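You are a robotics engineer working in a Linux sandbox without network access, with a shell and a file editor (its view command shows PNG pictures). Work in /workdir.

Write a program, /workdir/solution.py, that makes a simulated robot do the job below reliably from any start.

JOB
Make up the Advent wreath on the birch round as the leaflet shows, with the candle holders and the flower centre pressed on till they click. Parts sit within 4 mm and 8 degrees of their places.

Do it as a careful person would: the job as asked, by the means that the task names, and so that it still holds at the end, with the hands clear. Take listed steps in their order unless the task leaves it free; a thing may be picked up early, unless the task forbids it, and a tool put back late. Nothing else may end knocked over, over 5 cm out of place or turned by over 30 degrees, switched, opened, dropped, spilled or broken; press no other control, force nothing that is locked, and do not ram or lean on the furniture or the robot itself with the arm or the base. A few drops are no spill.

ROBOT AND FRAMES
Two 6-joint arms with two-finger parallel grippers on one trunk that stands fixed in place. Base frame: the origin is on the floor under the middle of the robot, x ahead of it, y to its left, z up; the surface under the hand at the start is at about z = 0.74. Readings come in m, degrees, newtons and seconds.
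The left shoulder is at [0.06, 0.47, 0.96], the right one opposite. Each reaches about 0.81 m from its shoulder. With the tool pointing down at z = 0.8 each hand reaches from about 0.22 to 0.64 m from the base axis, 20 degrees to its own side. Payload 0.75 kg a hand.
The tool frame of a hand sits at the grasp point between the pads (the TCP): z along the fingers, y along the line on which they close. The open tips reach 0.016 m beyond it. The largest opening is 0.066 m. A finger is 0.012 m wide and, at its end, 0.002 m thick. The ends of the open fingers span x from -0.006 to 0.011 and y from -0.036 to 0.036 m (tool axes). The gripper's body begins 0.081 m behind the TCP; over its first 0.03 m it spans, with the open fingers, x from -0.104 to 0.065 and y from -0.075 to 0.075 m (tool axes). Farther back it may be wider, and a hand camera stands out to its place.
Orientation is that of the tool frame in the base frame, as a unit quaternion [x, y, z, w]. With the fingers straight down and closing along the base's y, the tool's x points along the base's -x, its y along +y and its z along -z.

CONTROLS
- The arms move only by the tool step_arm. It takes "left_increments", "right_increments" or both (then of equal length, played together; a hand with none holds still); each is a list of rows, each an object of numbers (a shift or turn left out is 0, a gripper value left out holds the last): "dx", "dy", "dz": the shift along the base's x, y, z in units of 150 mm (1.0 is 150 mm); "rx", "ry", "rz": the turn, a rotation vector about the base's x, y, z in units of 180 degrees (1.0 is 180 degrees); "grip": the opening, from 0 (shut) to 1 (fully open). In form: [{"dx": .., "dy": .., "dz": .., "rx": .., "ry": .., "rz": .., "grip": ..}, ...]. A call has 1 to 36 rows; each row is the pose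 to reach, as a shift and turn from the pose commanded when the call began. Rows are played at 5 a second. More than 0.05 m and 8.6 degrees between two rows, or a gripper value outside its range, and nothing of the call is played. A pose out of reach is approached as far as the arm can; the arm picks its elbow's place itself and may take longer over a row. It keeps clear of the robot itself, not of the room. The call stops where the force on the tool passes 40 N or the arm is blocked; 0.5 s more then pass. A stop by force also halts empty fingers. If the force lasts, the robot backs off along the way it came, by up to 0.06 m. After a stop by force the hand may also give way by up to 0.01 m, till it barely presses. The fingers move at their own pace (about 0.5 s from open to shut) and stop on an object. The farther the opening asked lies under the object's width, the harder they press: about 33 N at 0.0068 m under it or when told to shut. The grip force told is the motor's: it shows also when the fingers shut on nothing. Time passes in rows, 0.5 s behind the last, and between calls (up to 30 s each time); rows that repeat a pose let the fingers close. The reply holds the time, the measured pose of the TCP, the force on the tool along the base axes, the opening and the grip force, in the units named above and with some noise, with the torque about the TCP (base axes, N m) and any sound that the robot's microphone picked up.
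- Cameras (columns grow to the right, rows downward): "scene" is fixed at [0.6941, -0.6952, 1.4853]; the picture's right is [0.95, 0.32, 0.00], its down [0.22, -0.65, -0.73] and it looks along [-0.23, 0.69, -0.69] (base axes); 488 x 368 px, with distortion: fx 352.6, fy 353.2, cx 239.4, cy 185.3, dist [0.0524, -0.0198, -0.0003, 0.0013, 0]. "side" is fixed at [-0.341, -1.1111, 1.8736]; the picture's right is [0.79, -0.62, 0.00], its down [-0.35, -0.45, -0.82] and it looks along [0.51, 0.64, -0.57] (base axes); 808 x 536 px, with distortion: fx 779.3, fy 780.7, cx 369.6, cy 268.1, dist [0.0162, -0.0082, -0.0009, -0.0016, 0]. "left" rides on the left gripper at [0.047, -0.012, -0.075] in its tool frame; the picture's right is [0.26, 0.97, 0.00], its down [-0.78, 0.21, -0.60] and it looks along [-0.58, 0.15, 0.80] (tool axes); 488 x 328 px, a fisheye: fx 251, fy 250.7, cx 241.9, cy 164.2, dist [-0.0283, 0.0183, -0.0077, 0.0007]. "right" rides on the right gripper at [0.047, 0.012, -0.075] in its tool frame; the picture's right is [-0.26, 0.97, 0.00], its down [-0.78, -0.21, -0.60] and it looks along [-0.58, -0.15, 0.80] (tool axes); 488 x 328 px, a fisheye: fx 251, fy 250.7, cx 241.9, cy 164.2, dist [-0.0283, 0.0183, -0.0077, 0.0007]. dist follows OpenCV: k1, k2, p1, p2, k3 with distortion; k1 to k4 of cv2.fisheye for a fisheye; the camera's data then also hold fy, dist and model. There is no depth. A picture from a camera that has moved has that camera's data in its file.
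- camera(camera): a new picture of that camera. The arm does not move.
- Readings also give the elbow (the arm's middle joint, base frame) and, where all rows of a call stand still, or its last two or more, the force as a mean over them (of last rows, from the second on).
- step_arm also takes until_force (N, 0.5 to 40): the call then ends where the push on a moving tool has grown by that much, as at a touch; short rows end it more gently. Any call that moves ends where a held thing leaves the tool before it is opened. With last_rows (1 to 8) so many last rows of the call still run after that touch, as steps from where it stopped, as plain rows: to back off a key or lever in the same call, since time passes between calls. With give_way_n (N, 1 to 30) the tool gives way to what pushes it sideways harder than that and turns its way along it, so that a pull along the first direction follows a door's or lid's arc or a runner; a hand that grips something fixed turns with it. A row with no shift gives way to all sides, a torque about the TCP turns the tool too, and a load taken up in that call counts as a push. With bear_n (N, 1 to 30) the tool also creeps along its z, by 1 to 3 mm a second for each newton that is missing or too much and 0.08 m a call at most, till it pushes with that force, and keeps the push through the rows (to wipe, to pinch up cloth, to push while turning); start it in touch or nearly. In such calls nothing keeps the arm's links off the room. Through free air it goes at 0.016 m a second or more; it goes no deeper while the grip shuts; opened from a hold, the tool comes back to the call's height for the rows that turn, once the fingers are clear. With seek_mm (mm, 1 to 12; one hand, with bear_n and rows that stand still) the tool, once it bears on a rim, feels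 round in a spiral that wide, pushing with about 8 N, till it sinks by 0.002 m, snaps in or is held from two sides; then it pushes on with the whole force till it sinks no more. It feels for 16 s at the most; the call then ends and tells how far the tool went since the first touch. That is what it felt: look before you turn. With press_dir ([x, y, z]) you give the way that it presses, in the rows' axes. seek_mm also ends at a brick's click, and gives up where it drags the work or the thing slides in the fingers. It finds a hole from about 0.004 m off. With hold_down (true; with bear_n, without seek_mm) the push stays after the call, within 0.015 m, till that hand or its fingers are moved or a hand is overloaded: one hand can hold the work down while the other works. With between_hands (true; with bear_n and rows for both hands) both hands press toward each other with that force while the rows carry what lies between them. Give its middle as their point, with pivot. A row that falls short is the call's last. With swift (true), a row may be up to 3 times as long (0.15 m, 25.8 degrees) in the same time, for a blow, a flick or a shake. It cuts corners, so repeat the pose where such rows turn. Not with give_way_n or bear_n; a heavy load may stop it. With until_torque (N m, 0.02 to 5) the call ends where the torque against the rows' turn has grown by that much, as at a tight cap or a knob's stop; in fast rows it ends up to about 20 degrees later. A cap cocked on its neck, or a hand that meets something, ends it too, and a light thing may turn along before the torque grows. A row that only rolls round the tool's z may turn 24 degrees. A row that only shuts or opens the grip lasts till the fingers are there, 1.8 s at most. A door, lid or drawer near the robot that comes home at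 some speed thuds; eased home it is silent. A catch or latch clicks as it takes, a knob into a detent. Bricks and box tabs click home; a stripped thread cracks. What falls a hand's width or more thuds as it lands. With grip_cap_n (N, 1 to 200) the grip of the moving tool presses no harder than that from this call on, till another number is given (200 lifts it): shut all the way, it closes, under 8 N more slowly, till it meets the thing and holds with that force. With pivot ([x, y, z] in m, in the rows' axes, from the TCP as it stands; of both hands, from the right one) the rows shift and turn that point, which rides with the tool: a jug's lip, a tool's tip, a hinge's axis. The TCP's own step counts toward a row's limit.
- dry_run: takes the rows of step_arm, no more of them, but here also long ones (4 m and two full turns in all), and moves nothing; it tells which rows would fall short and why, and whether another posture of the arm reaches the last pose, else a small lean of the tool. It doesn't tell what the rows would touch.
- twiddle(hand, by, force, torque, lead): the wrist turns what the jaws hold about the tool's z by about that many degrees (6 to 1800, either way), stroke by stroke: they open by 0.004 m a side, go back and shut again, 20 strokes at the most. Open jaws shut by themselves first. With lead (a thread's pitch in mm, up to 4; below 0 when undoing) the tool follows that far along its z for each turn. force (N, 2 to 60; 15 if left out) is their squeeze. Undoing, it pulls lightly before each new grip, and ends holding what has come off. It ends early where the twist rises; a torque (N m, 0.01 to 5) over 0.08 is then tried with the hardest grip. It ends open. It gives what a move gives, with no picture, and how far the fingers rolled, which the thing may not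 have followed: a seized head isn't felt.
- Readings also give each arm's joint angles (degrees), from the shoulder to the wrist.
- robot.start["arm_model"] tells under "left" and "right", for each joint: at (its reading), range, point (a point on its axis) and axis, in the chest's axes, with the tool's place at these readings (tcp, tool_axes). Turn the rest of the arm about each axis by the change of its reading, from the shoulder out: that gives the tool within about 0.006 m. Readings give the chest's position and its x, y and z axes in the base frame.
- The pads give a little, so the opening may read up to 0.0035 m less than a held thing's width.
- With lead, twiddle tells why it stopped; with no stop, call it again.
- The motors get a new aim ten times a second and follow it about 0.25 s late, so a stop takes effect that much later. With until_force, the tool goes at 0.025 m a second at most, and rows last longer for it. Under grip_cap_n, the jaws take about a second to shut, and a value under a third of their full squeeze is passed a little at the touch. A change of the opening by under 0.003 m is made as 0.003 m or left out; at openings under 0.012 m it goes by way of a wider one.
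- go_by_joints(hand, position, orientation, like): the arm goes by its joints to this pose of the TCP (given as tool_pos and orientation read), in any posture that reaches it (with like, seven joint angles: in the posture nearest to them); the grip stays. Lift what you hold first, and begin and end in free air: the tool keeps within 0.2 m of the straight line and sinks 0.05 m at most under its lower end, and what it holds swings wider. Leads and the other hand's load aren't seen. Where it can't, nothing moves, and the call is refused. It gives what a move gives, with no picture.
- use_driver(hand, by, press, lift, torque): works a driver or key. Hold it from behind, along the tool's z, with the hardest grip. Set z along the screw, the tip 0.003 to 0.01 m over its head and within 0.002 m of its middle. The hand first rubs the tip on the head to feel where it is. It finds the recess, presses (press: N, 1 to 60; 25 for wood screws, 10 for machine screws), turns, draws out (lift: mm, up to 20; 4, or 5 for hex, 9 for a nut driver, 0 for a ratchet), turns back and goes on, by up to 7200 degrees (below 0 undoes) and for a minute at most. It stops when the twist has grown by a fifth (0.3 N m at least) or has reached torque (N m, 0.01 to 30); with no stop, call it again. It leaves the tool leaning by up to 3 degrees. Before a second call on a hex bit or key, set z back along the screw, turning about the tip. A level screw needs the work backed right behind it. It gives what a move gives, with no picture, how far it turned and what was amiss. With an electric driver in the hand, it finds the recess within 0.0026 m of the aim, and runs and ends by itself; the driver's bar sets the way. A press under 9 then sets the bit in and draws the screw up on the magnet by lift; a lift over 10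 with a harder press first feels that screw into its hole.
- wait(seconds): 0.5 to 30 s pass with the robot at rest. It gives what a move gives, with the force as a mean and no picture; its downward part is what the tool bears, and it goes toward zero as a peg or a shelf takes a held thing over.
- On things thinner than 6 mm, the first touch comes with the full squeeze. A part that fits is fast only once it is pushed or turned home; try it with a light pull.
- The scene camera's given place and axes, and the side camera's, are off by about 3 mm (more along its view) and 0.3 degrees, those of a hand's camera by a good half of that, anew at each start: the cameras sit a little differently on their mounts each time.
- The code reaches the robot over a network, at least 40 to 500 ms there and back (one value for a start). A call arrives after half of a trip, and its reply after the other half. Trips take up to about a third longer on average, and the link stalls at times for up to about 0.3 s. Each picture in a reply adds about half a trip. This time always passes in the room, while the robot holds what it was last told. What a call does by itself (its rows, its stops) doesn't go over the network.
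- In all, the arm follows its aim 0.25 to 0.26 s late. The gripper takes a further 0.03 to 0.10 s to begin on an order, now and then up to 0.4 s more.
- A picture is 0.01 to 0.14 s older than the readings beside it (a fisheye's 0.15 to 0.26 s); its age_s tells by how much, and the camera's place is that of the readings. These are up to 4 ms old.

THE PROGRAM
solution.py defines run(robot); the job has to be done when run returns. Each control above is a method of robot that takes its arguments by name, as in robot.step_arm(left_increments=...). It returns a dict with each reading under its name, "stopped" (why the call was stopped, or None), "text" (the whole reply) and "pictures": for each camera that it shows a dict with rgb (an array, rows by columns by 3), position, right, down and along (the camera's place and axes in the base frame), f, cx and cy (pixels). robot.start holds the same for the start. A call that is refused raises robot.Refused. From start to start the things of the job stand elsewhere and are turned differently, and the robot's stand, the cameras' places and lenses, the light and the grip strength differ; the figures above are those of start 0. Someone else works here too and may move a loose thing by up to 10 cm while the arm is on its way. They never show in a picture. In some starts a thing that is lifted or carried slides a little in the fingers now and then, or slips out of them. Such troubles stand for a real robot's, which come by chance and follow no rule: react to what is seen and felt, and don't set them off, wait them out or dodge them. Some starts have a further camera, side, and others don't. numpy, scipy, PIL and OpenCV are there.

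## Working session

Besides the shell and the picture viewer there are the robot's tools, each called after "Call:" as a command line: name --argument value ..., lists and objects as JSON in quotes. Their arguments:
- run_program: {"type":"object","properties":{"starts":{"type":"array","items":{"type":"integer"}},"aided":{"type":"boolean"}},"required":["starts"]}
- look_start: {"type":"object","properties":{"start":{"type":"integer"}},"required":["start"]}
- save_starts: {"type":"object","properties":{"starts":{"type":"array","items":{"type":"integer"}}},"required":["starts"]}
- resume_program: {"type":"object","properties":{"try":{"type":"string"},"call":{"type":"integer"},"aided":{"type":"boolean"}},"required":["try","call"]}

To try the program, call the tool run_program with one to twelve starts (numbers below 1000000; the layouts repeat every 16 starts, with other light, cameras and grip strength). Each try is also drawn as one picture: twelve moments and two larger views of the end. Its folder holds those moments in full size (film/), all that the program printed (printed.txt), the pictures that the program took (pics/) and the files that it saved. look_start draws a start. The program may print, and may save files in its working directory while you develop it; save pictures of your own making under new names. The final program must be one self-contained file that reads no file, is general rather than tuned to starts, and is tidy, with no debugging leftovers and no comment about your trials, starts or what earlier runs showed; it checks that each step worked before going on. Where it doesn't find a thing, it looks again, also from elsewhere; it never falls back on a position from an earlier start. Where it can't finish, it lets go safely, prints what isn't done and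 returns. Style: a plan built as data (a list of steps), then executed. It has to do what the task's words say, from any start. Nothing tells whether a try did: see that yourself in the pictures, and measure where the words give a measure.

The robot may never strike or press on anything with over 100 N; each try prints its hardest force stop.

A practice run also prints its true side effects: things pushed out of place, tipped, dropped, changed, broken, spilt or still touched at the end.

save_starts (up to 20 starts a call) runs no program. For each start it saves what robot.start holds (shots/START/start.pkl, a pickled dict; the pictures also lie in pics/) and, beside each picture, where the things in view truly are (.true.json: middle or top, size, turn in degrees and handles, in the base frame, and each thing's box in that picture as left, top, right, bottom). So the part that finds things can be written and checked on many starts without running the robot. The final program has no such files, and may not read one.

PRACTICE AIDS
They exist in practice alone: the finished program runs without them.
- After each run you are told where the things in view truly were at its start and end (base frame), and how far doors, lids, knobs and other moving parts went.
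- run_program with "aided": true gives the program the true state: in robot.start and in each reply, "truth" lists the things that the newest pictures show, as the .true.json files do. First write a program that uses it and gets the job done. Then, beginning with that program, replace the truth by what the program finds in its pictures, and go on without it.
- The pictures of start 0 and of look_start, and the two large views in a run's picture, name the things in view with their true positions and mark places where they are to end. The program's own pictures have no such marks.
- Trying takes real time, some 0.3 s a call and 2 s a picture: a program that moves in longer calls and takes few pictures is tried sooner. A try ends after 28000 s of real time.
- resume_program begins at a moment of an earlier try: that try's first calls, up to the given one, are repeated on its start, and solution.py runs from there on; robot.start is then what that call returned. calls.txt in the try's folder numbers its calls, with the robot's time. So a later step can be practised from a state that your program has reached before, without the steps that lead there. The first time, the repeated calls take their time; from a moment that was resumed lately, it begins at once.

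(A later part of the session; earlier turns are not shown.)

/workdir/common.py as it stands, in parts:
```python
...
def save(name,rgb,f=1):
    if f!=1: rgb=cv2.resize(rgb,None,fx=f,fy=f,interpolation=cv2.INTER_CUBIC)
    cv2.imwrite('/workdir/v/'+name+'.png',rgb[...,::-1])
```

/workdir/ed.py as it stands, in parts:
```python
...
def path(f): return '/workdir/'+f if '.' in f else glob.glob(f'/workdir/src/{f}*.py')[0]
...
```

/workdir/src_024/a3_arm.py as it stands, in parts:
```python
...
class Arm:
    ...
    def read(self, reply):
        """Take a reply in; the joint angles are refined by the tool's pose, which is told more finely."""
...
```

Call:
run_program --starts '[76,77,78,79,80,81,82,83,84,85,86,87]'

```text
start 76: the program ran to its end; ended at 2337 s after 1059 calls; force stops 0; side effects: none; picture: runs/024_start76/film.png
truly, at the start (base frame, m): red candle middle [0.455, -0.16, 0.8], turned -90.0 degrees; pine cone pick middle [0.517, 0.408, 0.775], turned -77.0 degrees; bauble pick middle [0.389, 0.365, 0.767], turned 79.0 degrees; red candle middle [0.525, -0.16, 0.8], turned -90.0 degrees; pine cone pick middle [0.356, 0.244, 0.767], turned 158.0 degrees; bauble pick middle [0.522, 0.319, 0.775], turned -86.0 degrees; red candle middle [0.595, -0.16, 0.8], turned -90.0 degrees; pine cone pick middle [0.702, 0.298, 0.775], turned -6.0 degrees; bauble pick middle [0.592, 0.444, 0.775], turned -61.0 degrees; red candle middle [0.665, -0.16, 0.8], turned -90.0 degrees; pine cone pick middle [0.666, 0.453, 0.767], turned -82.0 degrees; bauble pick middle [0.649, 0.324, 0.77], turned 179.0 degrees; green leaf whorl middle [0.702, -0.337, 0.754], turned 125.0 degrees; red petal whorl middle [0.475, -0.268, 0.754], turned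 -90.0 degrees; candle holder middle [0.462, 0.252, 0.762], turned -35.0 degrees; candle holder middle [0.525, 0.22, 0.771], turned -90.0 degrees
truly, at the end (base frame, m): red candle middle [0.633, 0.1, 0.827], turned -98.0 degrees; pine cone pick middle [0.528, -0.069, 0.785], turned -143.0 degrees; bauble pick middle [0.535, 0.129, 0.785], turned 89.0 degrees; red candle middle [0.484, -0.04, 0.828], turned -92.0 degrees; pine cone pick middle [0.588, 0.128, 0.785], turned -176.0 degrees; bauble pick middle [0.659, 0.053, 0.785], turned -84.0 degrees; red candle middle [0.488, 0.104, 0.827], turned -93.0 degrees; pine cone pick middle [0.657, -0.001, 0.785], turned -50.0 degrees; bauble pick middle [0.581, -0.071, 0.785], turned -132.0 degrees; red candle middle [0.628, -0.046, 0.827], turned -83.0 degrees; pine cone pick middle [0.459, 0.06, 0.785], turned -83.0 degrees; bauble pick middle [0.458, 0.006, 0.785], turned 55.0 degrees; green leaf whorl middle [0.558, 0.029, 0.78], turned -179.0 degrees; red petal whorl middle [0.557, 0.028, 0.792], turned -145.0 degrees; candle holder middle [0.483, -0.041, 0.779], turned 166.0 degrees; candle holder middle [0.634, 0.1, 0.778], turned -97.0 degrees

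start 77: the program ran to its end; ended at 2490 s after 965 calls; force stops 0; side effects: none; picture: runs/024_start77/film.png
truly, at the start (base frame, m): red candle middle [0.455, -0.16, 0.8], turned -90.0 degrees; pine cone pick middle [0.507, 0.323, 0.775], turned -77.0 degrees; bauble pick middle [0.447, 0.408, 0.775], turned -121.0 degrees; red candle middle [0.525, -0.16, 0.8], turned -90.0 degrees; pine cone pick middle [0.365, 0.299, 0.767], turned -115.0 degrees; bauble pick middle [0.522, 0.4, 0.775], turned -164.0 degrees; red candle middle [0.595, -0.16, 0.8], turned -90.0 degrees; pine cone pick middle [0.595, 0.29, 0.779], turned -90.0 degrees; bauble pick middle [0.602, 0.426, 0.775], turned 176.0 degrees; red candle middle [0.665, -0.16, 0.8], turned -90.0 degrees; pine cone pick middle [0.665, 0.29, 0.779], turned -90.0 degrees; bauble pick middle [0.678, 0.407, 0.775], turned -50.0 degrees; green leaf whorl middle [0.691, -0.278, 0.754], turned -158.0 degrees; red petal whorl middle [0.475, -0.267, 0.754], turned -90.0 degrees; candle holder middle [0.382, 0.207, 0.758], turned 33.0 degrees; candle holder middle [0.483, 0.252, 0.762], turned -68.0 degrees
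truly, at the end (base frame, m): red candle middle [0.615, 0.116, 0.827], turned -88.0 degrees; pine cone pick middle [0.564, 0.133, 0.785], turned -54.0 degrees; bauble pick middle [0.467, -0.017, 0.785], turned -112.0 degrees; red candle middle [0.502, -0.056, 0.827], turned -78.0 degrees; pine cone pick middle [0.456, 0.036, 0.785], turned -110.0 degrees; bauble pick middle [0.512, 0.122, 0.785], turned -168.0 degrees; red candle middle [0.646, -0.026, 0.827], turned -84.0 degrees; pine cone pick middle [0.553, -0.073, 0.785], turned -113.0 degrees; bauble pick middle [0.65, 0.077, 0.785], turned 146.0 degrees; red candle middle [0.472, 0.086, 0.827], turned -65.0 degrees; pine cone pick middle [0.661, 0.024, 0.785], turned -98.0 degrees; bauble pick middle [0.606, -0.062, 0.785], turned -82.0 degrees; green leaf whorl middle [0.559, 0.03, 0.78], turned -106.0 degrees; red petal whorl middle [0.557, 0.028, 0.792], turned -131.0 degrees; candle holder middle [0.615, 0.116, 0.778], turned 46.0 degrees; candle holder middle [0.503, -0.056, 0.778], turned 147.0 degrees

start 78: the program ran to its end; ended at 2133 s after 991 calls; force stops 0; side effects: none; picture: runs/024_start78/film.png
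truly, at the start (base frame, m): red candle middle [0.455, -0.16, 0.8], turned -90.0 degrees; pine cone pick middle [0.455, 0.29, 0.779], turned -90.0 degrees; bauble pick middle [0.395, 0.436, 0.767], turned 107.0 degrees; red candle middle [0.525, -0.16, 0.8], turned -90.0 degrees; pine cone pick middle [0.526, 0.257, 0.775], turned 145.0 degrees; bauble pick middle [0.372, 0.288, 0.767], turned -74.0 degrees; red candle middle [0.595, -0.16, 0.8], turned -90.0 degrees; pine cone pick middle [0.689, 0.429, 0.775], turned 124.0 degrees; bauble pick middle [0.602, 0.331, 0.775], turned 174.0 degrees; red candle middle [0.665, -0.16, 0.8], turned -90.0 degrees; pine cone pick middle [0.714, 0.314, 0.775], turned -34.0 degrees; bauble pick middle [0.562, 0.424, 0.775], turned -77.0 degrees; green leaf whorl middle [0.658, -0.335, 0.754], turned 35.0 degrees; red petal whorl middle [0.488, -0.318, 0.754], turned 35.0 degrees; candle holder middle [0.386, 0.166, 0.758], turned 76.0 degrees; candle holder middle [0.359, 0.228, 0.758], turned 124.0 degrees
truly, at the end (base frame, m): red candle middle [0.63, 0.103, 0.827], turned -101.0 degrees; pine cone pick middle [0.457, 0.055, 0.785], turned -90.0 degrees; bauble pick middle [0.53, 0.128, 0.785], turned 100.0 degrees; red candle middle [0.485, -0.044, 0.827], turned -88.0 degrees; pine cone pick middle [0.583, 0.129, 0.785], turned 159.0 degrees; bauble pick middle [0.457, 0.002, 0.785], turned -69.0 degrees; red candle middle [0.631, -0.043, 0.827], turned -78.0 degrees; pine cone pick middle [0.531, -0.07, 0.785], turned 103.0 degrees; bauble pick middle [0.584, -0.07, 0.785], turned 130.0 degrees; red candle middle [0.484, 0.102, 0.827], turned -66.0 degrees; pine cone pick middle [0.657, 0.003, 0.785], turned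 -37.0 degrees; bauble pick middle [0.657, 0.056, 0.785], turned -144.0 degrees; green leaf whorl middle [0.557, 0.029, 0.78], turned 61.0 degrees; red petal whorl middle [0.556, 0.031, 0.792], turned 117.0 degrees; candle holder middle [0.484, 0.101, 0.778], turned -88.0 degrees; candle holder middle [0.63, 0.102, 0.778], turned 146.0 degrees

start 79: the program ran to its end; ended at 2538 s after 1153 calls; force stops 0; side effects: none; picture: runs/024_start79/film.png
truly, at the start (base frame, m): red candle middle [0.455, -0.11, 0.8], turned -90.0 degrees; pine cone pick middle [0.449, 0.306, 0.77], turned -110.0 degrees; bauble pick middle [0.463, 0.507, 0.767], turned -102.0 degrees; red candle middle [0.525, -0.11, 0.8], turned -90.0 degrees; pine cone pick middle [0.379, 0.313, 0.767], turned -45.0 degrees; bauble pick middle [0.525, 0.41, 0.779], turned -90.0 degrees; red candle middle [0.595, -0.11, 0.8], turned -90.0 degrees; pine cone pick middle [0.557, 0.506, 0.767], turned -172.0 degrees; bauble pick middle [0.609, 0.384, 0.775], turned 120.0 degrees; red candle middle [0.665, -0.11, 0.8], turned -90.0 degrees; pine cone pick middle [0.68, 0.462, 0.775], turned -165.0 degrees; bauble pick middle [0.619, 0.472, 0.775], turned -115.0 degrees; green leaf whorl middle [0.654, -0.323, 0.754], turned -95.0 degrees; red petal whorl middle [0.491, -0.268, 0.754], turned 98.0 degrees; candle holder middle [0.41, 0.246, 0.766], turned 90.0 degrees; candle holder middle [0.518, 0.309, 0.762], turned 169.0 degrees
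truly, at the end (base frame, m): red candle middle [0.623, 0.155, 0.826], turned -87.0 degrees; pine cone pick middle [0.658, 0.058, 0.785], turned -77.0 degrees; bauble pick middle [0.521, 0.172, 0.785], turned -113.0 degrees; red candle middle [0.477, 0.141, 0.827], turned -50.0 degrees; pine cone pick middle [0.455, 0.092, 0.785], turned -54.0 degrees; bauble pick middle [0.653, 0.111, 0.785], turned -90.0 degrees; red candle middle [0.636, 0.01, 0.827], turned -95.0 degrees; pine cone pick middle [0.573, 0.177, 0.785], turned 104.0 degrees; bauble pick middle [0.593, -0.021, 0.785], turned 83.0 degrees; red candle middle [0.491, -0.003, 0.827], turned -92.0 degrees; pine cone pick middle [0.54, -0.026, 0.785], turned -169.0 degrees; bauble pick middle [0.46, 0.039, 0.785], turned -36.0 degrees; green leaf whorl middle [0.556, 0.075, 0.78], turned -115.0 degrees; red petal whorl middle [0.559, 0.076, 0.792], turned 20.0 degrees; candle holder middle [0.622, 0.155, 0.777], turned 100.0 degrees; candle holder middle [0.636, 0.01, 0.778], turned -147.0 degrees

start 80: the program ran to its end; ended at 2168 s after 910 calls; force stops 0; side effects: none; picture: runs/024_start80/film.png
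truly, at the start (base frame, m): red candle middle [0.455, -0.11, 0.8], turned -90.0 degrees; pine cone pick middle [0.455, 0.34, 0.779], turned -90.0 degrees; bauble pick middle [0.406, 0.462, 0.775], turned 30.0 degrees; red candle middle [0.525, -0.11, 0.8], turned -90.0 degrees; pine cone pick middle [0.525, 0.34, 0.779], turned -90.0 degrees; bauble pick middle [0.525, 0.41, 0.779], turned -90.0 degrees; red candle middle [0.595, -0.11, 0.8], turned -90.0 degrees; pine cone pick middle [0.577, 0.494, 0.775], turned -30.0 degrees; bauble pick middle [0.595, 0.376, 0.77], turned -179.0 degrees; red candle middle [0.665, -0.11, 0.8], turned -90.0 degrees; pine cone pick middle [0.752, 0.346, 0.759], turned -117.0 degrees; bauble pick middle [0.697, 0.42, 0.775], turned -176.0 degrees; green leaf whorl middle [0.728, -0.262, 0.753], turned 177.0 degrees; red petal whorl middle [0.475, -0.303, 0.754], turned 159.0 degrees; candle holder middle [0.369, 0.227, 0.758], turned -135.0 degrees; candle holder middle [0.374, 0.316, 0.758], turned 128.0 degrees
truly, at the end (base frame, m): red candle middle [0.623, 0.153, 0.827], turned -92.0 degrees; pine cone pick middle [0.575, 0.176, 0.785], turned -123.0 degrees; bauble pick middle [0.458, 0.04, 0.785], turned 16.0 degrees; red candle middle [0.488, -0.004, 0.827], turned -85.0 degrees; pine cone pick middle [0.537, -0.027, 0.785], turned -133.0 degrees; bauble pick middle [0.522, 0.171, 0.785], turned -90.0 degrees; red candle middle [0.634, 0.007, 0.827], turned -92.0 degrees; pine cone pick middle [0.657, 0.055, 0.785], turned -170.0 degrees; bauble pick middle [0.653, 0.108, 0.785], turned -142.0 degrees; red candle middle [0.478, 0.141, 0.827], turned -77.0 degrees; pine cone pick middle [0.454, 0.094, 0.785],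 turned -125.0 degrees; bauble pick middle [0.59, -0.023, 0.785], turned 177.0 degrees; green leaf whorl middle [0.555, 0.074, 0.78], turned -177.0 degrees; red petal whorl middle [0.556, 0.071, 0.792], turned -88.0 degrees; candle holder middle [0.623, 0.152, 0.778], turned -137.0 degrees; candle holder middle [0.489, -0.004, 0.778], turned 114.0 degrees

start 81: the program ran to its end; ended at 2679 s after 1186 calls; force stops 0; side effects: none; picture: runs/024_start81/film.png
truly, at the start (base frame, m): red candle middle [0.455, -0.11, 0.8], turned -90.0 degrees; pine cone pick middle [0.381, 0.31, 0.758], turned 40.0 degrees; bauble pick middle [0.439, 0.508, 0.767], turned 66.0 degrees; red candle middle [0.525, -0.11, 0.8], turned -90.0 degrees; pine cone pick middle [0.303, 0.391, 0.76], turned -91.0 degrees; bauble pick middle [0.525, 0.41, 0.779], turned -90.0 degrees; red candle middle [0.595, -0.11, 0.8], turned -90.0 degrees; pine cone pick middle [0.706, 0.33, 0.775], turned 87.0 degrees; bauble pick middle [0.606, 0.365, 0.775], turned 167.0 degrees; red candle middle [0.665, -0.11, 0.8], turned -90.0 degrees; pine cone pick middle [0.577, 0.504, 0.767], turned 154.0 degrees; bauble pick middle [0.659, 0.476, 0.775], turned 39.0 degrees; green leaf whorl middle [0.712, -0.265, 0.754], turned 40.0 degrees; red petal whorl middle [0.475, -0.218, 0.754], turned -90.0 degrees; candle holder middle [0.423, 0.267, 0.762], turned -85.0 degrees; candle holder middle [0.525, 0.27, 0.771], turned -90.0 degrees
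truly, at the end (base frame, m): red candle middle [0.627, 0.153, 0.827], turned -88.0 degrees; pine cone pick middle [0.58, 0.177, 0.785], turned -51.0 degrees; bauble pick middle [0.459, 0.046, 0.785], turned 26.0 degrees; red candle middle [0.486, 0.002, 0.827], turned -86.0 degrees; pine cone pick middle [0.457, 0.1, 0.785], turned -41.0 degrees; bauble pick middle [0.527, 0.175, 0.785], turned -91.0 degrees; red candle middle [0.632, 0.006, 0.827], turned -97.0 degrees; pine cone pick middle [0.657, 0.054, 0.785], turned 36.0 degrees; bauble pick middle [0.655, 0.108, 0.785], turned 139.0 degrees; red candle middle [0.481, 0.146, 0.827], turned -76.0 degrees; pine cone pick middle [0.534, -0.023, 0.785], turned 26.0 degrees; bauble pick middle [0.587, -0.021, 0.785], turned -8.0 degrees; green leaf whorl middle [0.557, 0.077, 0.78], turned 62.0 degrees; red petal whorl middle [0.555, 0.075, 0.792], turned -141.0 degrees; candle holder middle [0.487, 0.001, 0.778], turned 79.0 degrees; candle holder middle [0.627, 0.153, 0.778], turned -108.0 degrees

start 82: the program ran to its end; ended at 2526 s after 1057 calls; force stops 0; side effects: none; picture: runs/024_start82/film.png
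truly, at the start (base frame, m): red candle middle [0.455, -0.16, 0.8], turned -90.0 degrees; pine cone pick middle [0.313, 0.286, 0.758], turned -90.0 degrees; bauble pick middle [0.436, 0.448, 0.775], turned 3.0 degrees; red candle middle [0.525, -0.16, 0.8], turned -90.0 degrees; pine cone pick middle [0.525, 0.289, 0.779], turned -86.0 degrees; bauble pick middle [0.504, 0.326, 0.77], turned 8.0 degrees; red candle middle [0.595, -0.16, 0.8], turned -90.0 degrees; pine cone pick middle [0.619, 0.448, 0.775], turned -56.0 degrees; bauble pick middle [0.595, 0.36, 0.779], turned -90.0 degrees; red candle middle [0.665, -0.16, 0.8], turned -90.0 degrees; pine cone pick middle [0.595, 0.29, 0.779], turned 96.0 degrees; bauble pick middle [0.52, 0.415, 0.775], turned -168.0 degrees; green leaf whorl middle [0.635, -0.324, 0.754], turned -2.0 degrees; red petal whorl middle [0.477, -0.351, 0.754], turned 141.0 degrees; candle holder middle [0.455, 0.22, 0.771], turned -90.0 degrees; candle holder middle [0.366, 0.229, 0.758], turned 54.0 degrees
truly, at the end (base frame, m): red candle middle [0.634, 0.099, 0.827], turned -110.0 degrees; pine cone pick middle [0.459, 0.061, 0.785], turned -11.0 degrees; bauble pick middle [0.457, 0.008, 0.785], turned -25.0 degrees; red candle middle [0.482, -0.039, 0.827], turned -92.0 degrees; pine cone pick middle [0.589, 0.128, 0.785], turned -91.0 degrees; bauble pick middle [0.658, 0.052, 0.785], turned 63.0 degrees; red candle middle [0.489, 0.105, 0.827], turned -92.0 degrees; pine cone pick middle [0.526, -0.068, 0.785], turned -133.0 degrees; bauble pick middle [0.58, -0.071, 0.785], turned -146.0 degrees; red candle middle [0.627, -0.046, 0.827], turned -90.0 degrees; pine cone pick middle [0.656, -0.002, 0.785], turned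 40.0 degrees; bauble pick middle [0.536, 0.13, 0.785], turned -180.0 degrees; green leaf whorl middle [0.558, 0.029, 0.78], turned 57.0 degrees; red petal whorl middle [0.557, 0.032, 0.792], turned 115.0 degrees; candle holder middle [0.489, 0.106, 0.778], turned -109.0 degrees; candle holder middle [0.634, 0.099, 0.778], turned 54.0 degrees

start 83: the program ran to its end; ended at 2067 s after 1007 calls; force stops 0; side effects: none; picture: runs/024_start83/film.png
truly, at the start (base frame, m): red candle middle [0.455, -0.11, 0.8], turned -90.0 degrees; pine cone pick middle [0.328, 0.384, 0.76], turned 170.0 degrees; bauble pick middle [0.421, 0.45, 0.775], turned 45.0 degrees; red candle middle [0.525, -0.11, 0.8], turned -90.0 degrees; pine cone pick middle [0.363, 0.273, 0.767], turned 3.0 degrees; bauble pick middle [0.525, 0.41, 0.779], turned -90.0 degrees; red candle middle [0.595, -0.11, 0.8], turned -90.0 degrees; pine cone pick middle [0.576, 0.464, 0.775], turned -66.0 degrees; bauble pick middle [0.639, 0.447, 0.775], turned 100.0 degrees; red candle middle [0.665, -0.11, 0.8], turned -90.0 degrees; pine cone pick middle [0.59, 0.375, 0.769], turned -152.0 degrees; bauble pick middle [0.705, 0.448, 0.775], turned 152.0 degrees; green leaf whorl middle [0.71, -0.267, 0.754], turned 143.0 degrees; red petal whorl middle [0.475, -0.218, 0.754], turned -90.0 degrees; candle holder middle [0.363, 0.206, 0.758], turned -106.0 degrees; candle holder middle [0.46, 0.24, 0.762], turned 12.0 degrees
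truly, at the end (base frame, m): red candle middle [0.62, 0.158, 0.827], turned -84.0 degrees; pine cone pick middle [0.456, 0.09, 0.785], turned -23.0 degrees; bauble pick middle [0.462, 0.037, 0.785], turned -44.0 degrees; red candle middle [0.494, -0.006, 0.827], turned -80.0 degrees; pine cone pick middle [0.544, -0.026, 0.785], turned 59.0 degrees; bauble pick middle [0.518, 0.172, 0.785], turned -60.0 degrees; red candle middle [0.639, 0.013, 0.828], turned -92.0 degrees; pine cone pick middle [0.571, 0.178, 0.785], turned -93.0 degrees; bauble pick middle [0.653, 0.115, 0.785], turned 57.0 degrees; red candle middle [0.476, 0.139, 0.827], turned -69.0 degrees; pine cone pick middle [0.66, 0.062, 0.785], turned 94.0 degrees; bauble pick middle [0.596, -0.019, 0.785], turned 130.0 degrees; green leaf whorl middle [0.558, 0.076, 0.78], turned -174.0 degrees; red petal whorl middle [0.556, 0.075, 0.792], turned -134.0 degrees; candle holder middle [0.621, 0.158, 0.778], turned -99.0 degrees; candle holder middle [0.639, 0.013, 0.779], turned 26.0 degrees

start 84: the program ran to its end; ended at 2012 s after 928 calls; force stops 0; side effects: none; picture: runs/024_start84/film.png
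truly, at the start (base frame, m): red candle middle [0.455, -0.11, 0.8], turned -90.0 degrees; pine cone pick middle [0.455, 0.34, 0.779], turned -90.0 degrees; bauble pick middle [0.476, 0.495, 0.775], turned -41.0 degrees; red candle middle [0.525, -0.11, 0.8], turned -90.0 degrees; pine cone pick middle [0.53, 0.307, 0.77], turned 46.0 degrees; bauble pick middle [0.402, 0.322, 0.775], turned -15.0 degrees; red candle middle [0.595, -0.11, 0.8], turned -90.0 degrees; pine cone pick middle [0.717, 0.471, 0.775], turned 75.0 degrees; bauble pick middle [0.578, 0.445, 0.775], turned 180.0 degrees; red candle middle [0.665, -0.11, 0.8], turned -90.0 degrees; pine cone pick middle [0.652, 0.479, 0.775], turned 145.0 degrees; bauble pick middle [0.583, 0.52, 0.767], turned 148.0 degrees; green leaf whorl middle [0.628, -0.314, 0.754], turned -83.0 degrees; red petal whorl middle [0.475, -0.217, 0.754], turned -90.0 degrees; candle holder middle [0.455, 0.27, 0.771], turned -90.0 degrees; candle holder middle [0.378, 0.227, 0.758], turned -74.0 degrees
truly, at the end (base frame, m): red candle middle [0.627, 0.15, 0.827], turned -88.0 degrees; pine cone pick middle [0.457, 0.096, 0.785], turned -87.0 degrees; bauble pick middle [0.655, 0.105, 0.785], turned -122.0 degrees; red candle middle [0.488, -0.002, 0.827], turned -83.0 degrees; pine cone pick middle [0.658, 0.052, 0.785], turned 76.0 degrees; bauble pick middle [0.526, 0.172, 0.785], turned -2.0 degrees; red candle middle [0.633, 0.004, 0.827], turned -95.0 degrees; pine cone pick middle [0.535, -0.027, 0.785], turned 54.0 degrees; bauble pick middle [0.588, -0.024, 0.785], turned 122.0 degrees; red candle middle [0.481, 0.144, 0.827], turned -77.0 degrees; pine cone pick middle [0.579, 0.174, 0.785], turned 128.0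 degrees; bauble pick middle [0.459, 0.043, 0.785], turned -34.0 degrees; green leaf whorl middle [0.557, 0.074, 0.78], turned 0.0 degrees; red petal whorl middle [0.555, 0.072, 0.792], turned -139.0 degrees; candle holder middle [0.488, -0.002, 0.778], turned -109.0 degrees; candle holder middle [0.627, 0.15, 0.778], turned -64.0 degrees

start 85: the program ran to its end; ended at 2208 s after 1024 calls; force stops 0; side effects: none; picture: runs/024_start85/film.png
truly, at the start (base frame, m): red candle middle [0.455, -0.11, 0.8], turned -90.0 degrees; pine cone pick middle [0.455, 0.34, 0.779], turned -90.0 degrees; bauble pick middle [0.415, 0.411, 0.775], turned -152.0 degrees; red candle middle [0.525, -0.11, 0.8], turned -90.0 degrees; pine cone pick middle [0.528, 0.307, 0.77], turned 74.0 degrees; bauble pick middle [0.39, 0.201, 0.767], turned -11.0 degrees; red candle middle [0.595, -0.11, 0.8], turned -90.0 degrees; pine cone pick middle [0.724, 0.339, 0.767], turned 55.0 degrees; bauble pick middle [0.719, 0.56, 0.753], turned -23.0 degrees; red candle middle [0.665, -0.11, 0.8], turned -90.0 degrees; pine cone pick middle [0.575, 0.469, 0.767], turned -43.0 degrees; bauble pick middle [0.651, 0.447, 0.775], turned 168.0 degrees; green leaf whorl middle [0.664, -0.287, 0.754], turned -74.0 degrees; red petal whorl middle [0.475, -0.218, 0.754], turned -90.0 degrees; candle holder middle [0.455, 0.27, 0.771], turned -90.0 degrees; candle holder middle [0.356, 0.261, 0.758], turned -53.0 degrees
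truly, at the end (base frame, m): red candle middle [0.621, 0.154, 0.827], turned -84.0 degrees; pine cone pick middle [0.572, 0.176, 0.785], turned -126.0 degrees; bauble pick middle [0.52, 0.171, 0.785], turned -158.0 degrees; red candle middle [0.489, -0.003, 0.827], turned -89.0 degrees; pine cone pick middle [0.657, 0.057, 0.785], turned 96.0 degrees; bauble pick middle [0.652, 0.111, 0.785], turned 7.0 degrees; red candle middle [0.634, 0.009, 0.827], turned -82.0 degrees; pine cone pick middle [0.537, -0.026, 0.785], turned 47.0 degrees; bauble pick middle [0.459, 0.039, 0.785], turned 89.0 degrees; red candle middle [0.476, 0.14, 0.828], turned -74.0 degrees; pine cone pick middle [0.453, 0.093, 0.785], turned -16.0 degrees; bauble pick middle [0.59, -0.022, 0.785], turned 131.0 degrees; green leaf whorl middle [0.555, 0.075, 0.78], turned -55.0 degrees; red petal whorl middle [0.553, 0.073, 0.792], turned -134.0 degrees; candle holder middle [0.476, 0.141, 0.779], turned -109.0 degrees; candle holder middle [0.621, 0.154, 0.778], turned -47.0 degrees

start 86: the program ran to its end; ended at 2212 s after 971 calls; force stops 0; side effects: none; picture: runs/024_start86/film.png
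truly, at the start (base frame, m): red candle middle [0.455, -0.16, 0.8], turned -90.0 degrees; pine cone pick middle [0.359, 0.183, 0.767], turned 89.0 degrees; bauble pick middle [0.406, 0.422, 0.775], turned -133.0 degrees; red candle middle [0.525, -0.16, 0.8], turned -90.0 degrees; pine cone pick middle [0.525, 0.29, 0.779], turned -90.0 degrees; bauble pick middle [0.525, 0.36, 0.779], turned -90.0 degrees; red candle middle [0.595, -0.16, 0.8], turned -90.0 degrees; pine cone pick middle [0.595, 0.29, 0.779], turned -90.0 degrees; bauble pick middle [0.594, 0.44, 0.775], turned -114.0 degrees; red candle middle [0.665, -0.16, 0.8], turned -90.0 degrees; pine cone pick middle [0.697, 0.275, 0.775], turned 173.0 degrees; bauble pick middle [0.699, 0.377, 0.775], turned -13.0 degrees; green leaf whorl middle [0.724, -0.266, 0.753], turned -85.0 degrees; red petal whorl middle [0.487, -0.336, 0.754], turned 162.0 degrees; candle holder middle [0.423, 0.286, 0.762], turned 47.0 degrees; candle holder middle [0.525, 0.22, 0.771], turned -90.0 degrees
truly, at the end (base frame, m): red candle middle [0.634, 0.1, 0.827], turned -98.0 degrees; pine cone pick middle [0.461, 0.057, 0.785], turned 90.0 degrees; bauble pick middle [0.46, 0.004, 0.785], turned -139.0 degrees; red candle middle [0.485, -0.043, 0.827], turned -94.0 degrees; pine cone pick middle [0.588, 0.127, 0.785], turned -121.0 degrees; bauble pick middle [0.535, 0.128, 0.785], turned -94.0 degrees; red candle middle [0.488, 0.103, 0.827], turned -90.0 degrees; pine cone pick middle [0.531, -0.07, 0.785], turned -132.0 degrees; bauble pick middle [0.66, 0.053, 0.785], turned 176.0 degrees; red candle middle [0.631, -0.046, 0.827], turned -92.0 degrees; pine cone pick middle [0.658, 0.0, 0.785], turned 171.0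 degrees; bauble pick middle [0.584, -0.071, 0.785], turned -44.0 degrees; green leaf whorl middle [0.56, 0.028, 0.78], turned -62.0 degrees; red petal whorl middle [0.559, 0.031, 0.792], turned 114.0 degrees; candle holder middle [0.485, -0.043, 0.778], turned 169.0 degrees; candle holder middle [0.634, 0.1, 0.778], turned -110.0 degrees

start 87: the program ran to its end; ended at 2882 s after 1292 calls; force stops 0; side effects: none; picture: runs/024_start87/film.png
truly, at the start (base frame, m): red candle middle [0.455, -0.11, 0.8], turned -90.0 degrees; pine cone pick middle [0.385, 0.279, 0.767], turned 174.0 degrees; bauble pick middle [0.403, 0.443, 0.775], turned 154.0 degrees; red candle middle [0.525, -0.11, 0.8], turned -90.0 degrees; pine cone pick middle [0.472, 0.307, 0.77], turned 1.0 degrees; bauble pick middle [0.525, 0.41, 0.779], turned -90.0 degrees; red candle middle [0.595, -0.11, 0.8], turned -90.0 degrees; pine cone pick middle [0.602, 0.505, 0.767], turned 20.0 degrees; bauble pick middle [0.533, 0.468, 0.775], turned -94.0 degrees; red candle middle [0.665, -0.11, 0.8], turned -90.0 degrees; pine cone pick middle [0.657, 0.376, 0.769], turned 0.0 degrees; bauble pick middle [0.717, 0.474, 0.775], turned 25.0 degrees; green leaf whorl middle [0.684, -0.263, 0.754], turned 179.0 degrees; red petal whorl middle [0.473, -0.324, 0.754], turned 76.0 degrees; candle holder middle [0.366, 0.347, 0.758], turned -24.0 degrees; candle holder middle [0.525, 0.27, 0.771], turned -90.0 degrees
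truly, at the end (base frame, m): red candle middle [0.634, 0.145, 0.827], turned -97.0 degrees; pine cone pick middle [0.588, 0.173, 0.785], turned -177.0 degrees; bauble pick middle [0.535, 0.175, 0.785], turned 142.0 degrees; red candle middle [0.482, 0.005, 0.827], turned -89.0 degrees; pine cone pick middle [0.656, 0.044, 0.785], turned 34.0 degrees; bauble pick middle [0.457, 0.052, 0.785], turned 169.0 degrees; red candle middle [0.627, -0.001, 0.827], turned -99.0 degrees; pine cone pick middle [0.527, -0.023, 0.785], turned -75.0 degrees; bauble pick middle [0.658, 0.097, 0.785], turned -168.0 degrees; red candle middle [0.488, 0.15, 0.827], turned -89.0 degrees; pine cone pick middle [0.46, 0.105, 0.785], turned -32.0 degrees; bauble pick middle [0.58, -0.026, 0.785], turned -1.0 degrees; green leaf whorl middle [0.558, 0.074, 0.78], turned 174.0 degrees; red petal whorl middle [0.56, 0.075, 0.792], turned 7.0 degrees; candle holder middle [0.634, 0.144, 0.778], turned -1.0 degrees; candle holder middle [0.482, 0.005, 0.778], turned -131.0 degrees
```

```bash
cd /workdir && md5sum solution.py; ls runs/024_start76 runs/024_start76/film; for s in $(seq 76 87); do echo "$s printed: $(cat runs/024_start$s/printed.txt | head -3)"; done; head -5 runs/024_start76/calls.txt; grep -c . runs/024_start76/calls.txt; cut -d' ' -f1-20 runs/024_start76/calls.txt | sed 's/[0-9.-]\+//g' | sort | uniq -c | sort -rn | head -20; ls runs/024_start76/pics | tail -8
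```

```text
754ce7cabdeca88dae4b4794db4daff8  solution.py
runs/024_start76:
calls.txt
film
film.png
pics
printed.txt
solution.py

runs/024_start76/film:
00_0s.png
01_54s.png
02_112s.png
03_212s.png
04_339s.png
05_556s.png
06_764s.png
07_994s.png
08_1235s.png
09_1548s.png
10_1926s.png
11_2337s.png
76 printed: 
77 printed: 
78 printed: 
79 printed: 
80 printed: 
81 printed: 
82 printed: 
83 printed: 
84 printed: 
85 printed: 
86 printed: 
87 printed: 
1 1.8 s go_by_joints
2 3.9 s go_by_joints
3 8.6 s step_arm
4 8.8 s camera
5 14.5 s step_arm
1059
    789   s step_arm
    266   s camera
      4   s go_by_joints
990_right.json
990_right.png
991_left.json
991_left.png
996_right.json
996_right.png
997_left.json
997_left.png
```

```bash
cd /workdir && cat > t99.py <<'EOF'
import numpy as np
# end truth, mm: candles, cones, baubles, green (x,y,turn), red (x,y,turn)
T = {
76: ([(633,100),(484,-40),(488,104),(628,-46)],[(528,-69),(588,128),(657,-1),(459,60)],[(535,129),(659,53),(581,-71),(458,6)],(558,29,-179),(557,28,-145),30),
77: ([(615,116),(502,-56),(646,-26),(472,86)],[(564,133),(456,36),(553,-73),(661,24)],[(467,-17),(512,122),(650,77),(606,-62)],(559,30,-106),(557,28,-131),30),
78: ([(630,103),(485,-44),(631,-43),(484,102)],[(457,55),(583,129),(531,-70),(657,3)],[(530,128),(457,2),(584,-70),(657,56)],(557,29,61),(556,31,117),30),
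79: ([(623,155),(477,141),(636,10),(491,-3)],[(658,58),(455,92),(573,177),(540,-26)],[(521,172),(653,111),(593,-21),(460,39)],(556,75,-115),(559,76,20),80),
80: ([(623,153),(488,-4),(634,7),(478,141)],[(575,176),(537,-27),(657,55),(454,94)],[(458,40),(522,171),(653,108),(590,-23)],(555,74,-177),(556,71,-88),80),
81: ([(627,153),(486,2),(632,6),(481,146)],[(580,177),(457,100),(657,54),(534,-23)],[(459,46),(527,175),(655,108),(587,-21)],(557,77,62),(555,75,-141),80),
82: ([(634,99),(482,-39),(489,105),(627,-46)],[(459,61),(589,128),(526,-68),(656,-2)],[(457,8),(658,52),(580,-71),(536,130)],(558,29,57),(557,32,115),30),
83: ([(620,158),(494,-6),(639,13),(476,139)],[(456,90),(544,-26),(571,178),(660,62)],[(462,37),(518,172),(653,115),(596,-19)],(558,76,-174),(556,75,-134),80),
84: ([(627,150),(488,-2),(633,4),(481,144)],[(457,96),(658,52),(535,-27),(579,174)],[(655,105),(526,172),(588,-24),(459,43)],(557,74,0),(555,72,-139),80),
85: ([(621,154),(489,-3),(634,9),(476,140)],[(572,176),(657,57),(537,-26),(453,93)],[(520,171),(652,111),(459,39),(590,-22)],(555,75,-55),(553,73,-134),80),
86: ([(634,100),(485,-43),(488,103),(631,-46)],[(461,57),(588,127),(531,-70),(658,0)],[(460,4),(535,128),(660,53),(584,-71)],(560,28,-62),(559,31,114),30),
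87: ([(634,145),(482,5),(627,-1),(488,150)],[(588,173),(656,44),(527,-23),(460,105)],[(535,175),(457,52),(658,97),(580,-26)],(558,74,174),(560,75,7),80),
}
w = lambda a, p: (a + p/2) % p - p/2
for s,(ca,co,ba,g,r,y0) in T.items():
    z = lambda L: np.array([complex(*p) for p in L])
    ca,co,ba = z(ca),z(co),z(ba); c = np.r_[ca,co,ba].mean()
    yaw = np.mean(w(np.degrees(np.angle(ca-c))-45,90))
    worst = 0
    for P,a in ((ca,45),(co,75),(ba,15)):
        tgt = c + 103*np.exp(1j*np.radians(a+yaw+90*np.arange(4)))
        worst = max(worst, np.abs(P[:,None]-tgt).min(0).max())
    print(s, f"round off {abs(c-complex(560,y0)):.1f} mm yaw {yaw:5.1f} | ring worst {worst:.1f} mm | green {abs(complex(*g[:2])-c):.1f} mm {w(g[2]-yaw,60):5.1f} deg | red {abs(complex(*r[:2])-c):.1f} mm {w(r[2]+90-yaw,360/7):5.1f} deg")
EOF
python t99.py
```

```text
76 round off 1.9 mm yaw  -1.9 | ring worst 1.4 mm | green 0.4 mm   2.9 deg | red 1.8 mm  -1.7 deg
77 round off 1.3 mm yaw  12.0 | ring worst 1.0 mm | green 0.3 mm   2.0 deg | red 2.6 mm  -1.5 deg
78 round off 2.9 mm yaw   0.4 | ring worst 0.9 mm | green 0.3 mm   0.6 deg | red 2.1 mm   0.9 deg
79 round off 5.7 mm yaw   5.3 | ring worst 1.0 mm | green 0.8 mm  -0.3 deg | red 2.4 mm   1.8 deg
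80 round off 7.2 mm yaw   4.3 | ring worst 0.9 mm | green 0.8 mm  -1.3 deg | red 3.3 mm  -2.3 deg
81 round off 4.4 mm yaw   2.1 | ring worst 1.2 mm | green 0.2 mm  -0.1 deg | red 2.7 mm  -1.6 deg
82 round off 2.3 mm yaw  -2.7 | ring worst 1.1 mm | green 0.8 mm  -0.3 deg | red 2.4 mm   2.0 deg
83 round off 4.7 mm yaw   7.4 | ring worst 0.7 mm | green 0.6 mm  -1.4 deg | red 1.8 mm   0.0 deg
84 round off 6.7 mm yaw   2.5 | ring worst 0.7 mm | green 0.2 mm  -2.5 deg | red 2.9 mm  -0.0 deg
85 round off 7.1 mm yaw   5.1 | ring worst 1.1 mm | green 0.1 mm  -0.1 deg | red 2.8 mm   2.3 deg
86 round off 1.6 mm yaw  -1.2 | ring worst 0.6 mm | green 0.7 mm  -0.8 deg | red 2.6 mm  -0.5 deg
87 round off 5.8 mm yaw  -2.4 | ring worst 0.8 mm | green 0.7 mm  -3.6 deg | red 2.4 mm  -3.5 deg
```

```bash
cd /workdir && cat > t100.py <<'EOF'
import glob, os, json
import numpy as np
from PIL import Image, ImageDraw
for part, starts in enumerate((range(76, 82), range(82, 88))):
    sheet = Image.new('RGB', (488*3, 328*4))
    for k, s in enumerate(starts):
        fs = sorted(glob.glob(f'runs/024_start{s}/pics/*_[lr]*.png'), key=lambda f: int(os.path.basename(f).split('_')[0]))
        for j, f in enumerate((fs[-2], fs[-5])):
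            im = Image.open(f).convert('RGB'); ImageDraw.Draw(im).text((200, 4), f'{s} {os.path.basename(f)}', fill='yellow')
            sheet.paste(im, (488*(k % 3), 328*(2*(k//3)+j)))
    sheet.save(f'v/end024_{part}.png')
print(open(fs[-1].replace('.png', '.json')).read())
EOF
python t100.py
```

```text
{"position": [0.4431, 0.1683, 1.0112], "right": [0.3599, 0.9326, -0.0284], "down": [0.6795, -0.2411, 0.693], "along": [0.6394, -0.2687, -0.7204], "f": 251.0, "cx": 241.9, "cy": 164.2, "fy": 250.7, "dist": [-0.0283, 0.0183, -0.0077, 0.0007], "model": "fisheye", "age_s": 0.213}
```

View /workdir/v/end024_0.png

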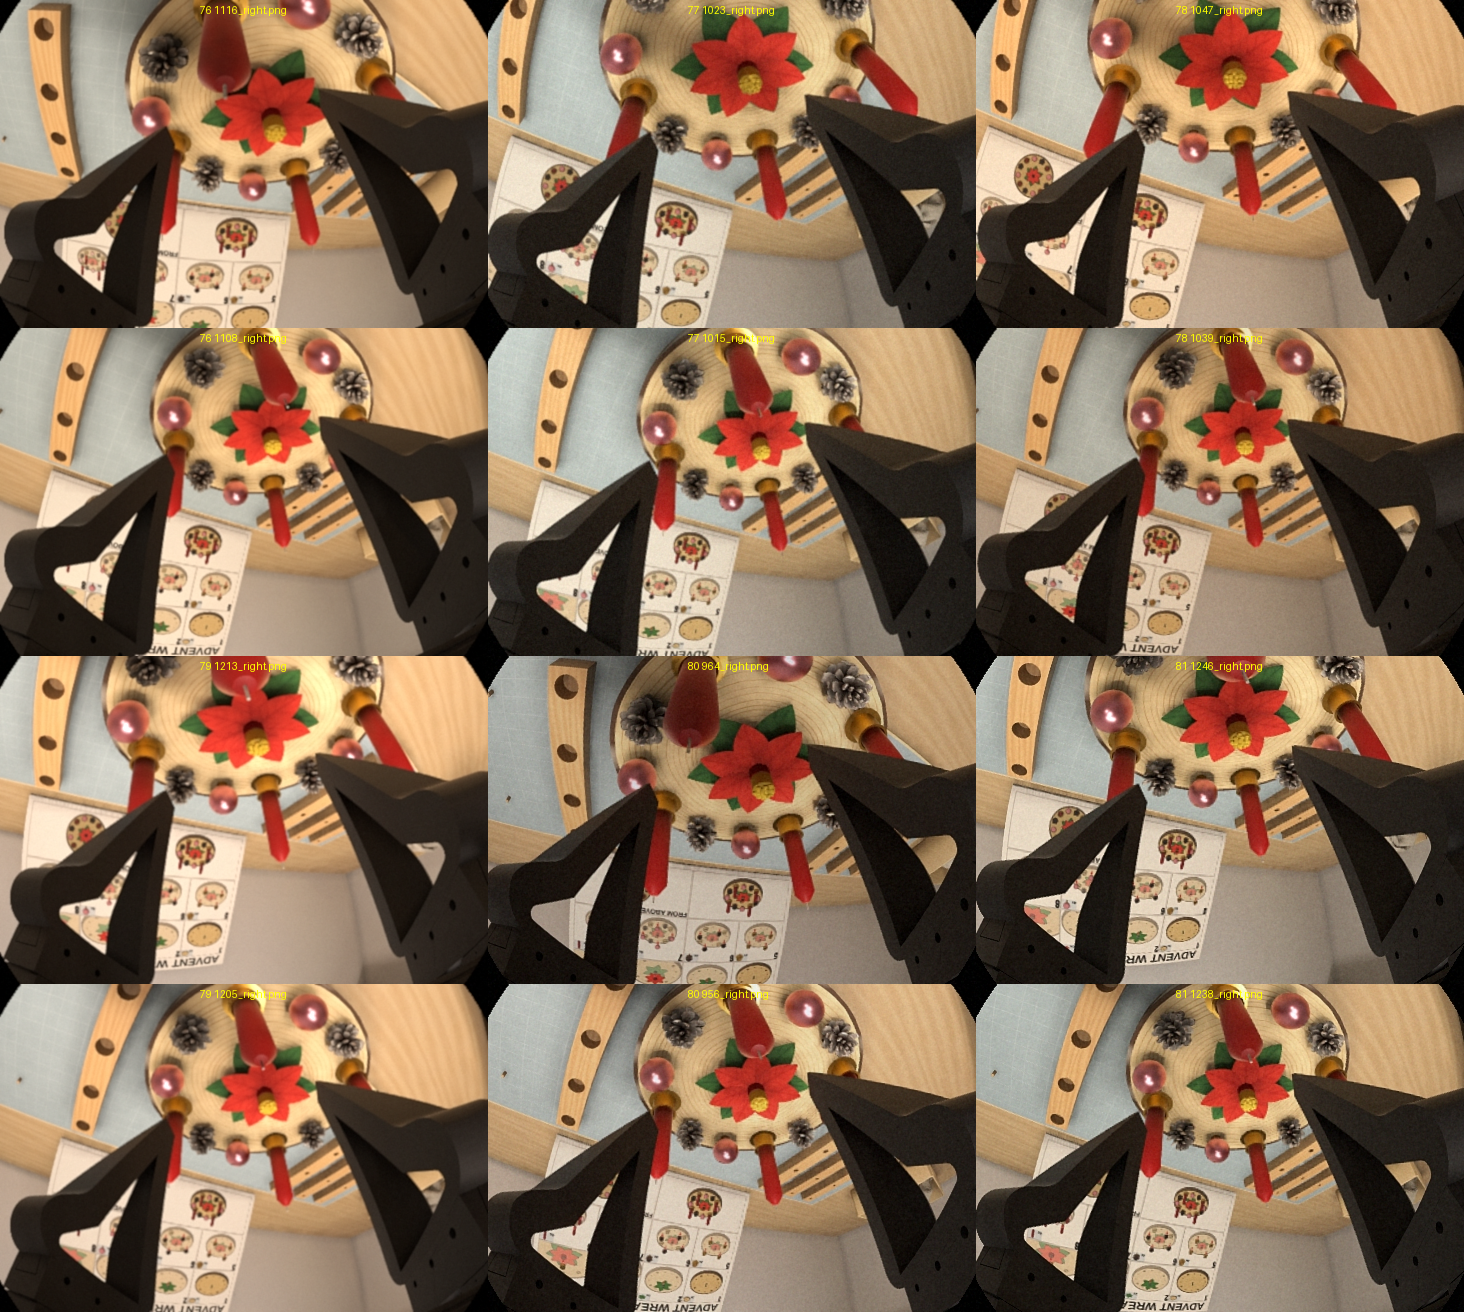

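View /workdir/v/end024_1.png

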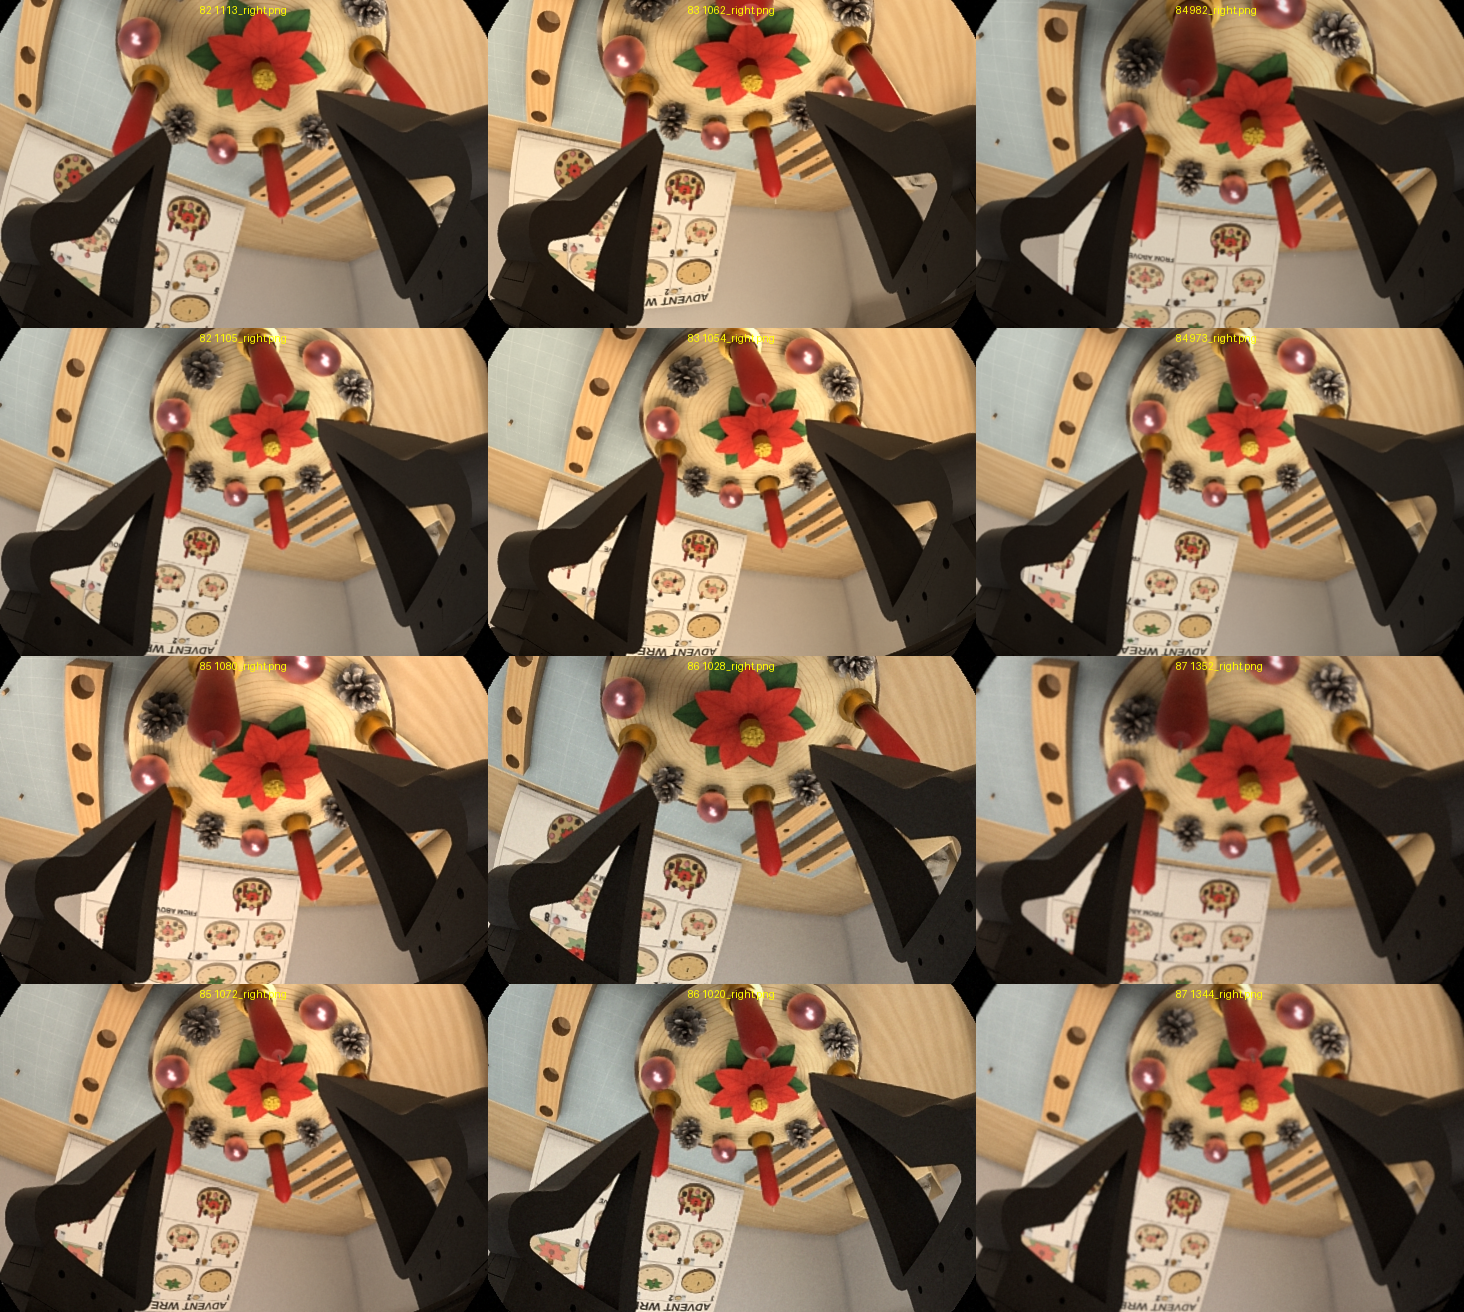

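```bash
cd /workdir && cat > t101.py <<'EOF'
import glob, os
for s in range(76, 88):
    calls = [l.split() for l in open(f'runs/024_start{s}/calls.txt')]
    js = [int(c[0]) for c in calls if c[3] == 'go_by_joints'][2:]
    groups = []
    for j in js:
        if groups and j - groups[-1][-1] < 25: groups[-1].append(j)
        else: groups.append([j])
    out = []
    for g in groups:
        before = ''.join('c' if c[3] == 'camera' else 's' if c[3] == 'step_arm' else 'J' for c in calls[max(g[0]-22, 0):g[-1]])
        out.append(f'   call {g} t={calls[g[0]-1][1]} {before}')
    ncam = sum(c[3] == 'camera' for c in calls)
    print(s, len(groups), 'recoveries; cams', ncam, 'pics', len(glob.glob(f'runs/024_start{s}/pics/*.png')))
    print('\n'.join(out))
EOF
python t101.py; ls runs/024_start76/pics/*.png | xargs -n1 basename | sort -n | head -30 | tr '\n' ' '; grep camera runs/024_start76/calls.txt | head -26 | cut -d' ' -f1 | tr '\n' ' '
```

```text
76 1 recoveries; cams 266 pics 270
   call [281, 291] t=667.5 cscscssssssssssssssccJsssssssssJ
77 1 recoveries; cams 250 pics 254
   call [253, 262] t=668.4 cscscssssssssssssssccJssssssssJ
78 1 recoveries; cams 258 pics 262
   call [342, 344] t=718.7 csssssssssssssccsscscJsJ
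79 5 recoveries; cams 295 pics 299
   call [138, 139] t=310.7 sssssccssscsscscscsscJJ
   call [406, 408] t=840.6 scscsssssssssssssscscJsJ
   call [463, 465] t=984.3 csscsssssssssssssscscJsJ
   call [495, 497] t=1055.4 scscscsssssssssssscscJsJ
   call [773, 775] t=1734.0 sssssccssssssccssscscJsJ
80 0 recoveries; cams 233 pics 237

81 2 recoveries; cams 288 pics 292
   call [673, 674] t=1471.5 sscssssssssssssssscscJJ
   call [765, 767] t=1702.8 csssssssssssssssssccsJsJ
82 2 recoveries; cams 294 pics 298
   call [197, 198, 209, 210] t=512.5 sssssssssscsscscscsscJJsssscsscscJJ
   call [647, 649] t=1514.7 sssssccsssssssccsscscJsJ
83 0 recoveries; cams 265 pics 269

84 0 recoveries; cams 252 pics 256

85 1 recoveries; cams 261 pics 265
   call [102, 103, 104] t=227.7 sssssscsscscscsssssssJJJ
86 1 recoveries; cams 252 pics 256
   call [279, 288] t=658.3 ccsscscscssssssssssccJssssssssJ
87 5 recoveries; cams 345 pics 349
   call [493, 495] t=999.2 scscscsssssssssssscscJsJ
   call [564, 565] t=1173.1 scscsscscscscsscscsscJJ
   call [614, 616] t=1290.6 cscscssssssssssssscscJsJ
   call [664, 666] t=1425.9 scscscsssssssssssscscJsJ
   call [978, 990] t=2173.8 sscscscssssssssssssccJsssssssssssJ
000_left.png 000_right.png 000_scene.png 000_side.png 005_left.png 009_left.png 012_left.png 015_left.png 017_left.png 020_left.png 022_left.png 025_left.png 031_right.png 033_right.png 035_right.png 038_right.png 041_right.png 043_right.png 047_right.png 050_right.png 052_right.png 055_right.png 057_right.png 060_right.png 064_left.png 066_left.png 069_left.png 071_left.png 074_left.png 076_left.png 4 7 9 11 13 15 17 19 23 25 27 29 31 33 36 38 40 42 44 46 49 51 53 55 57 59 
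```

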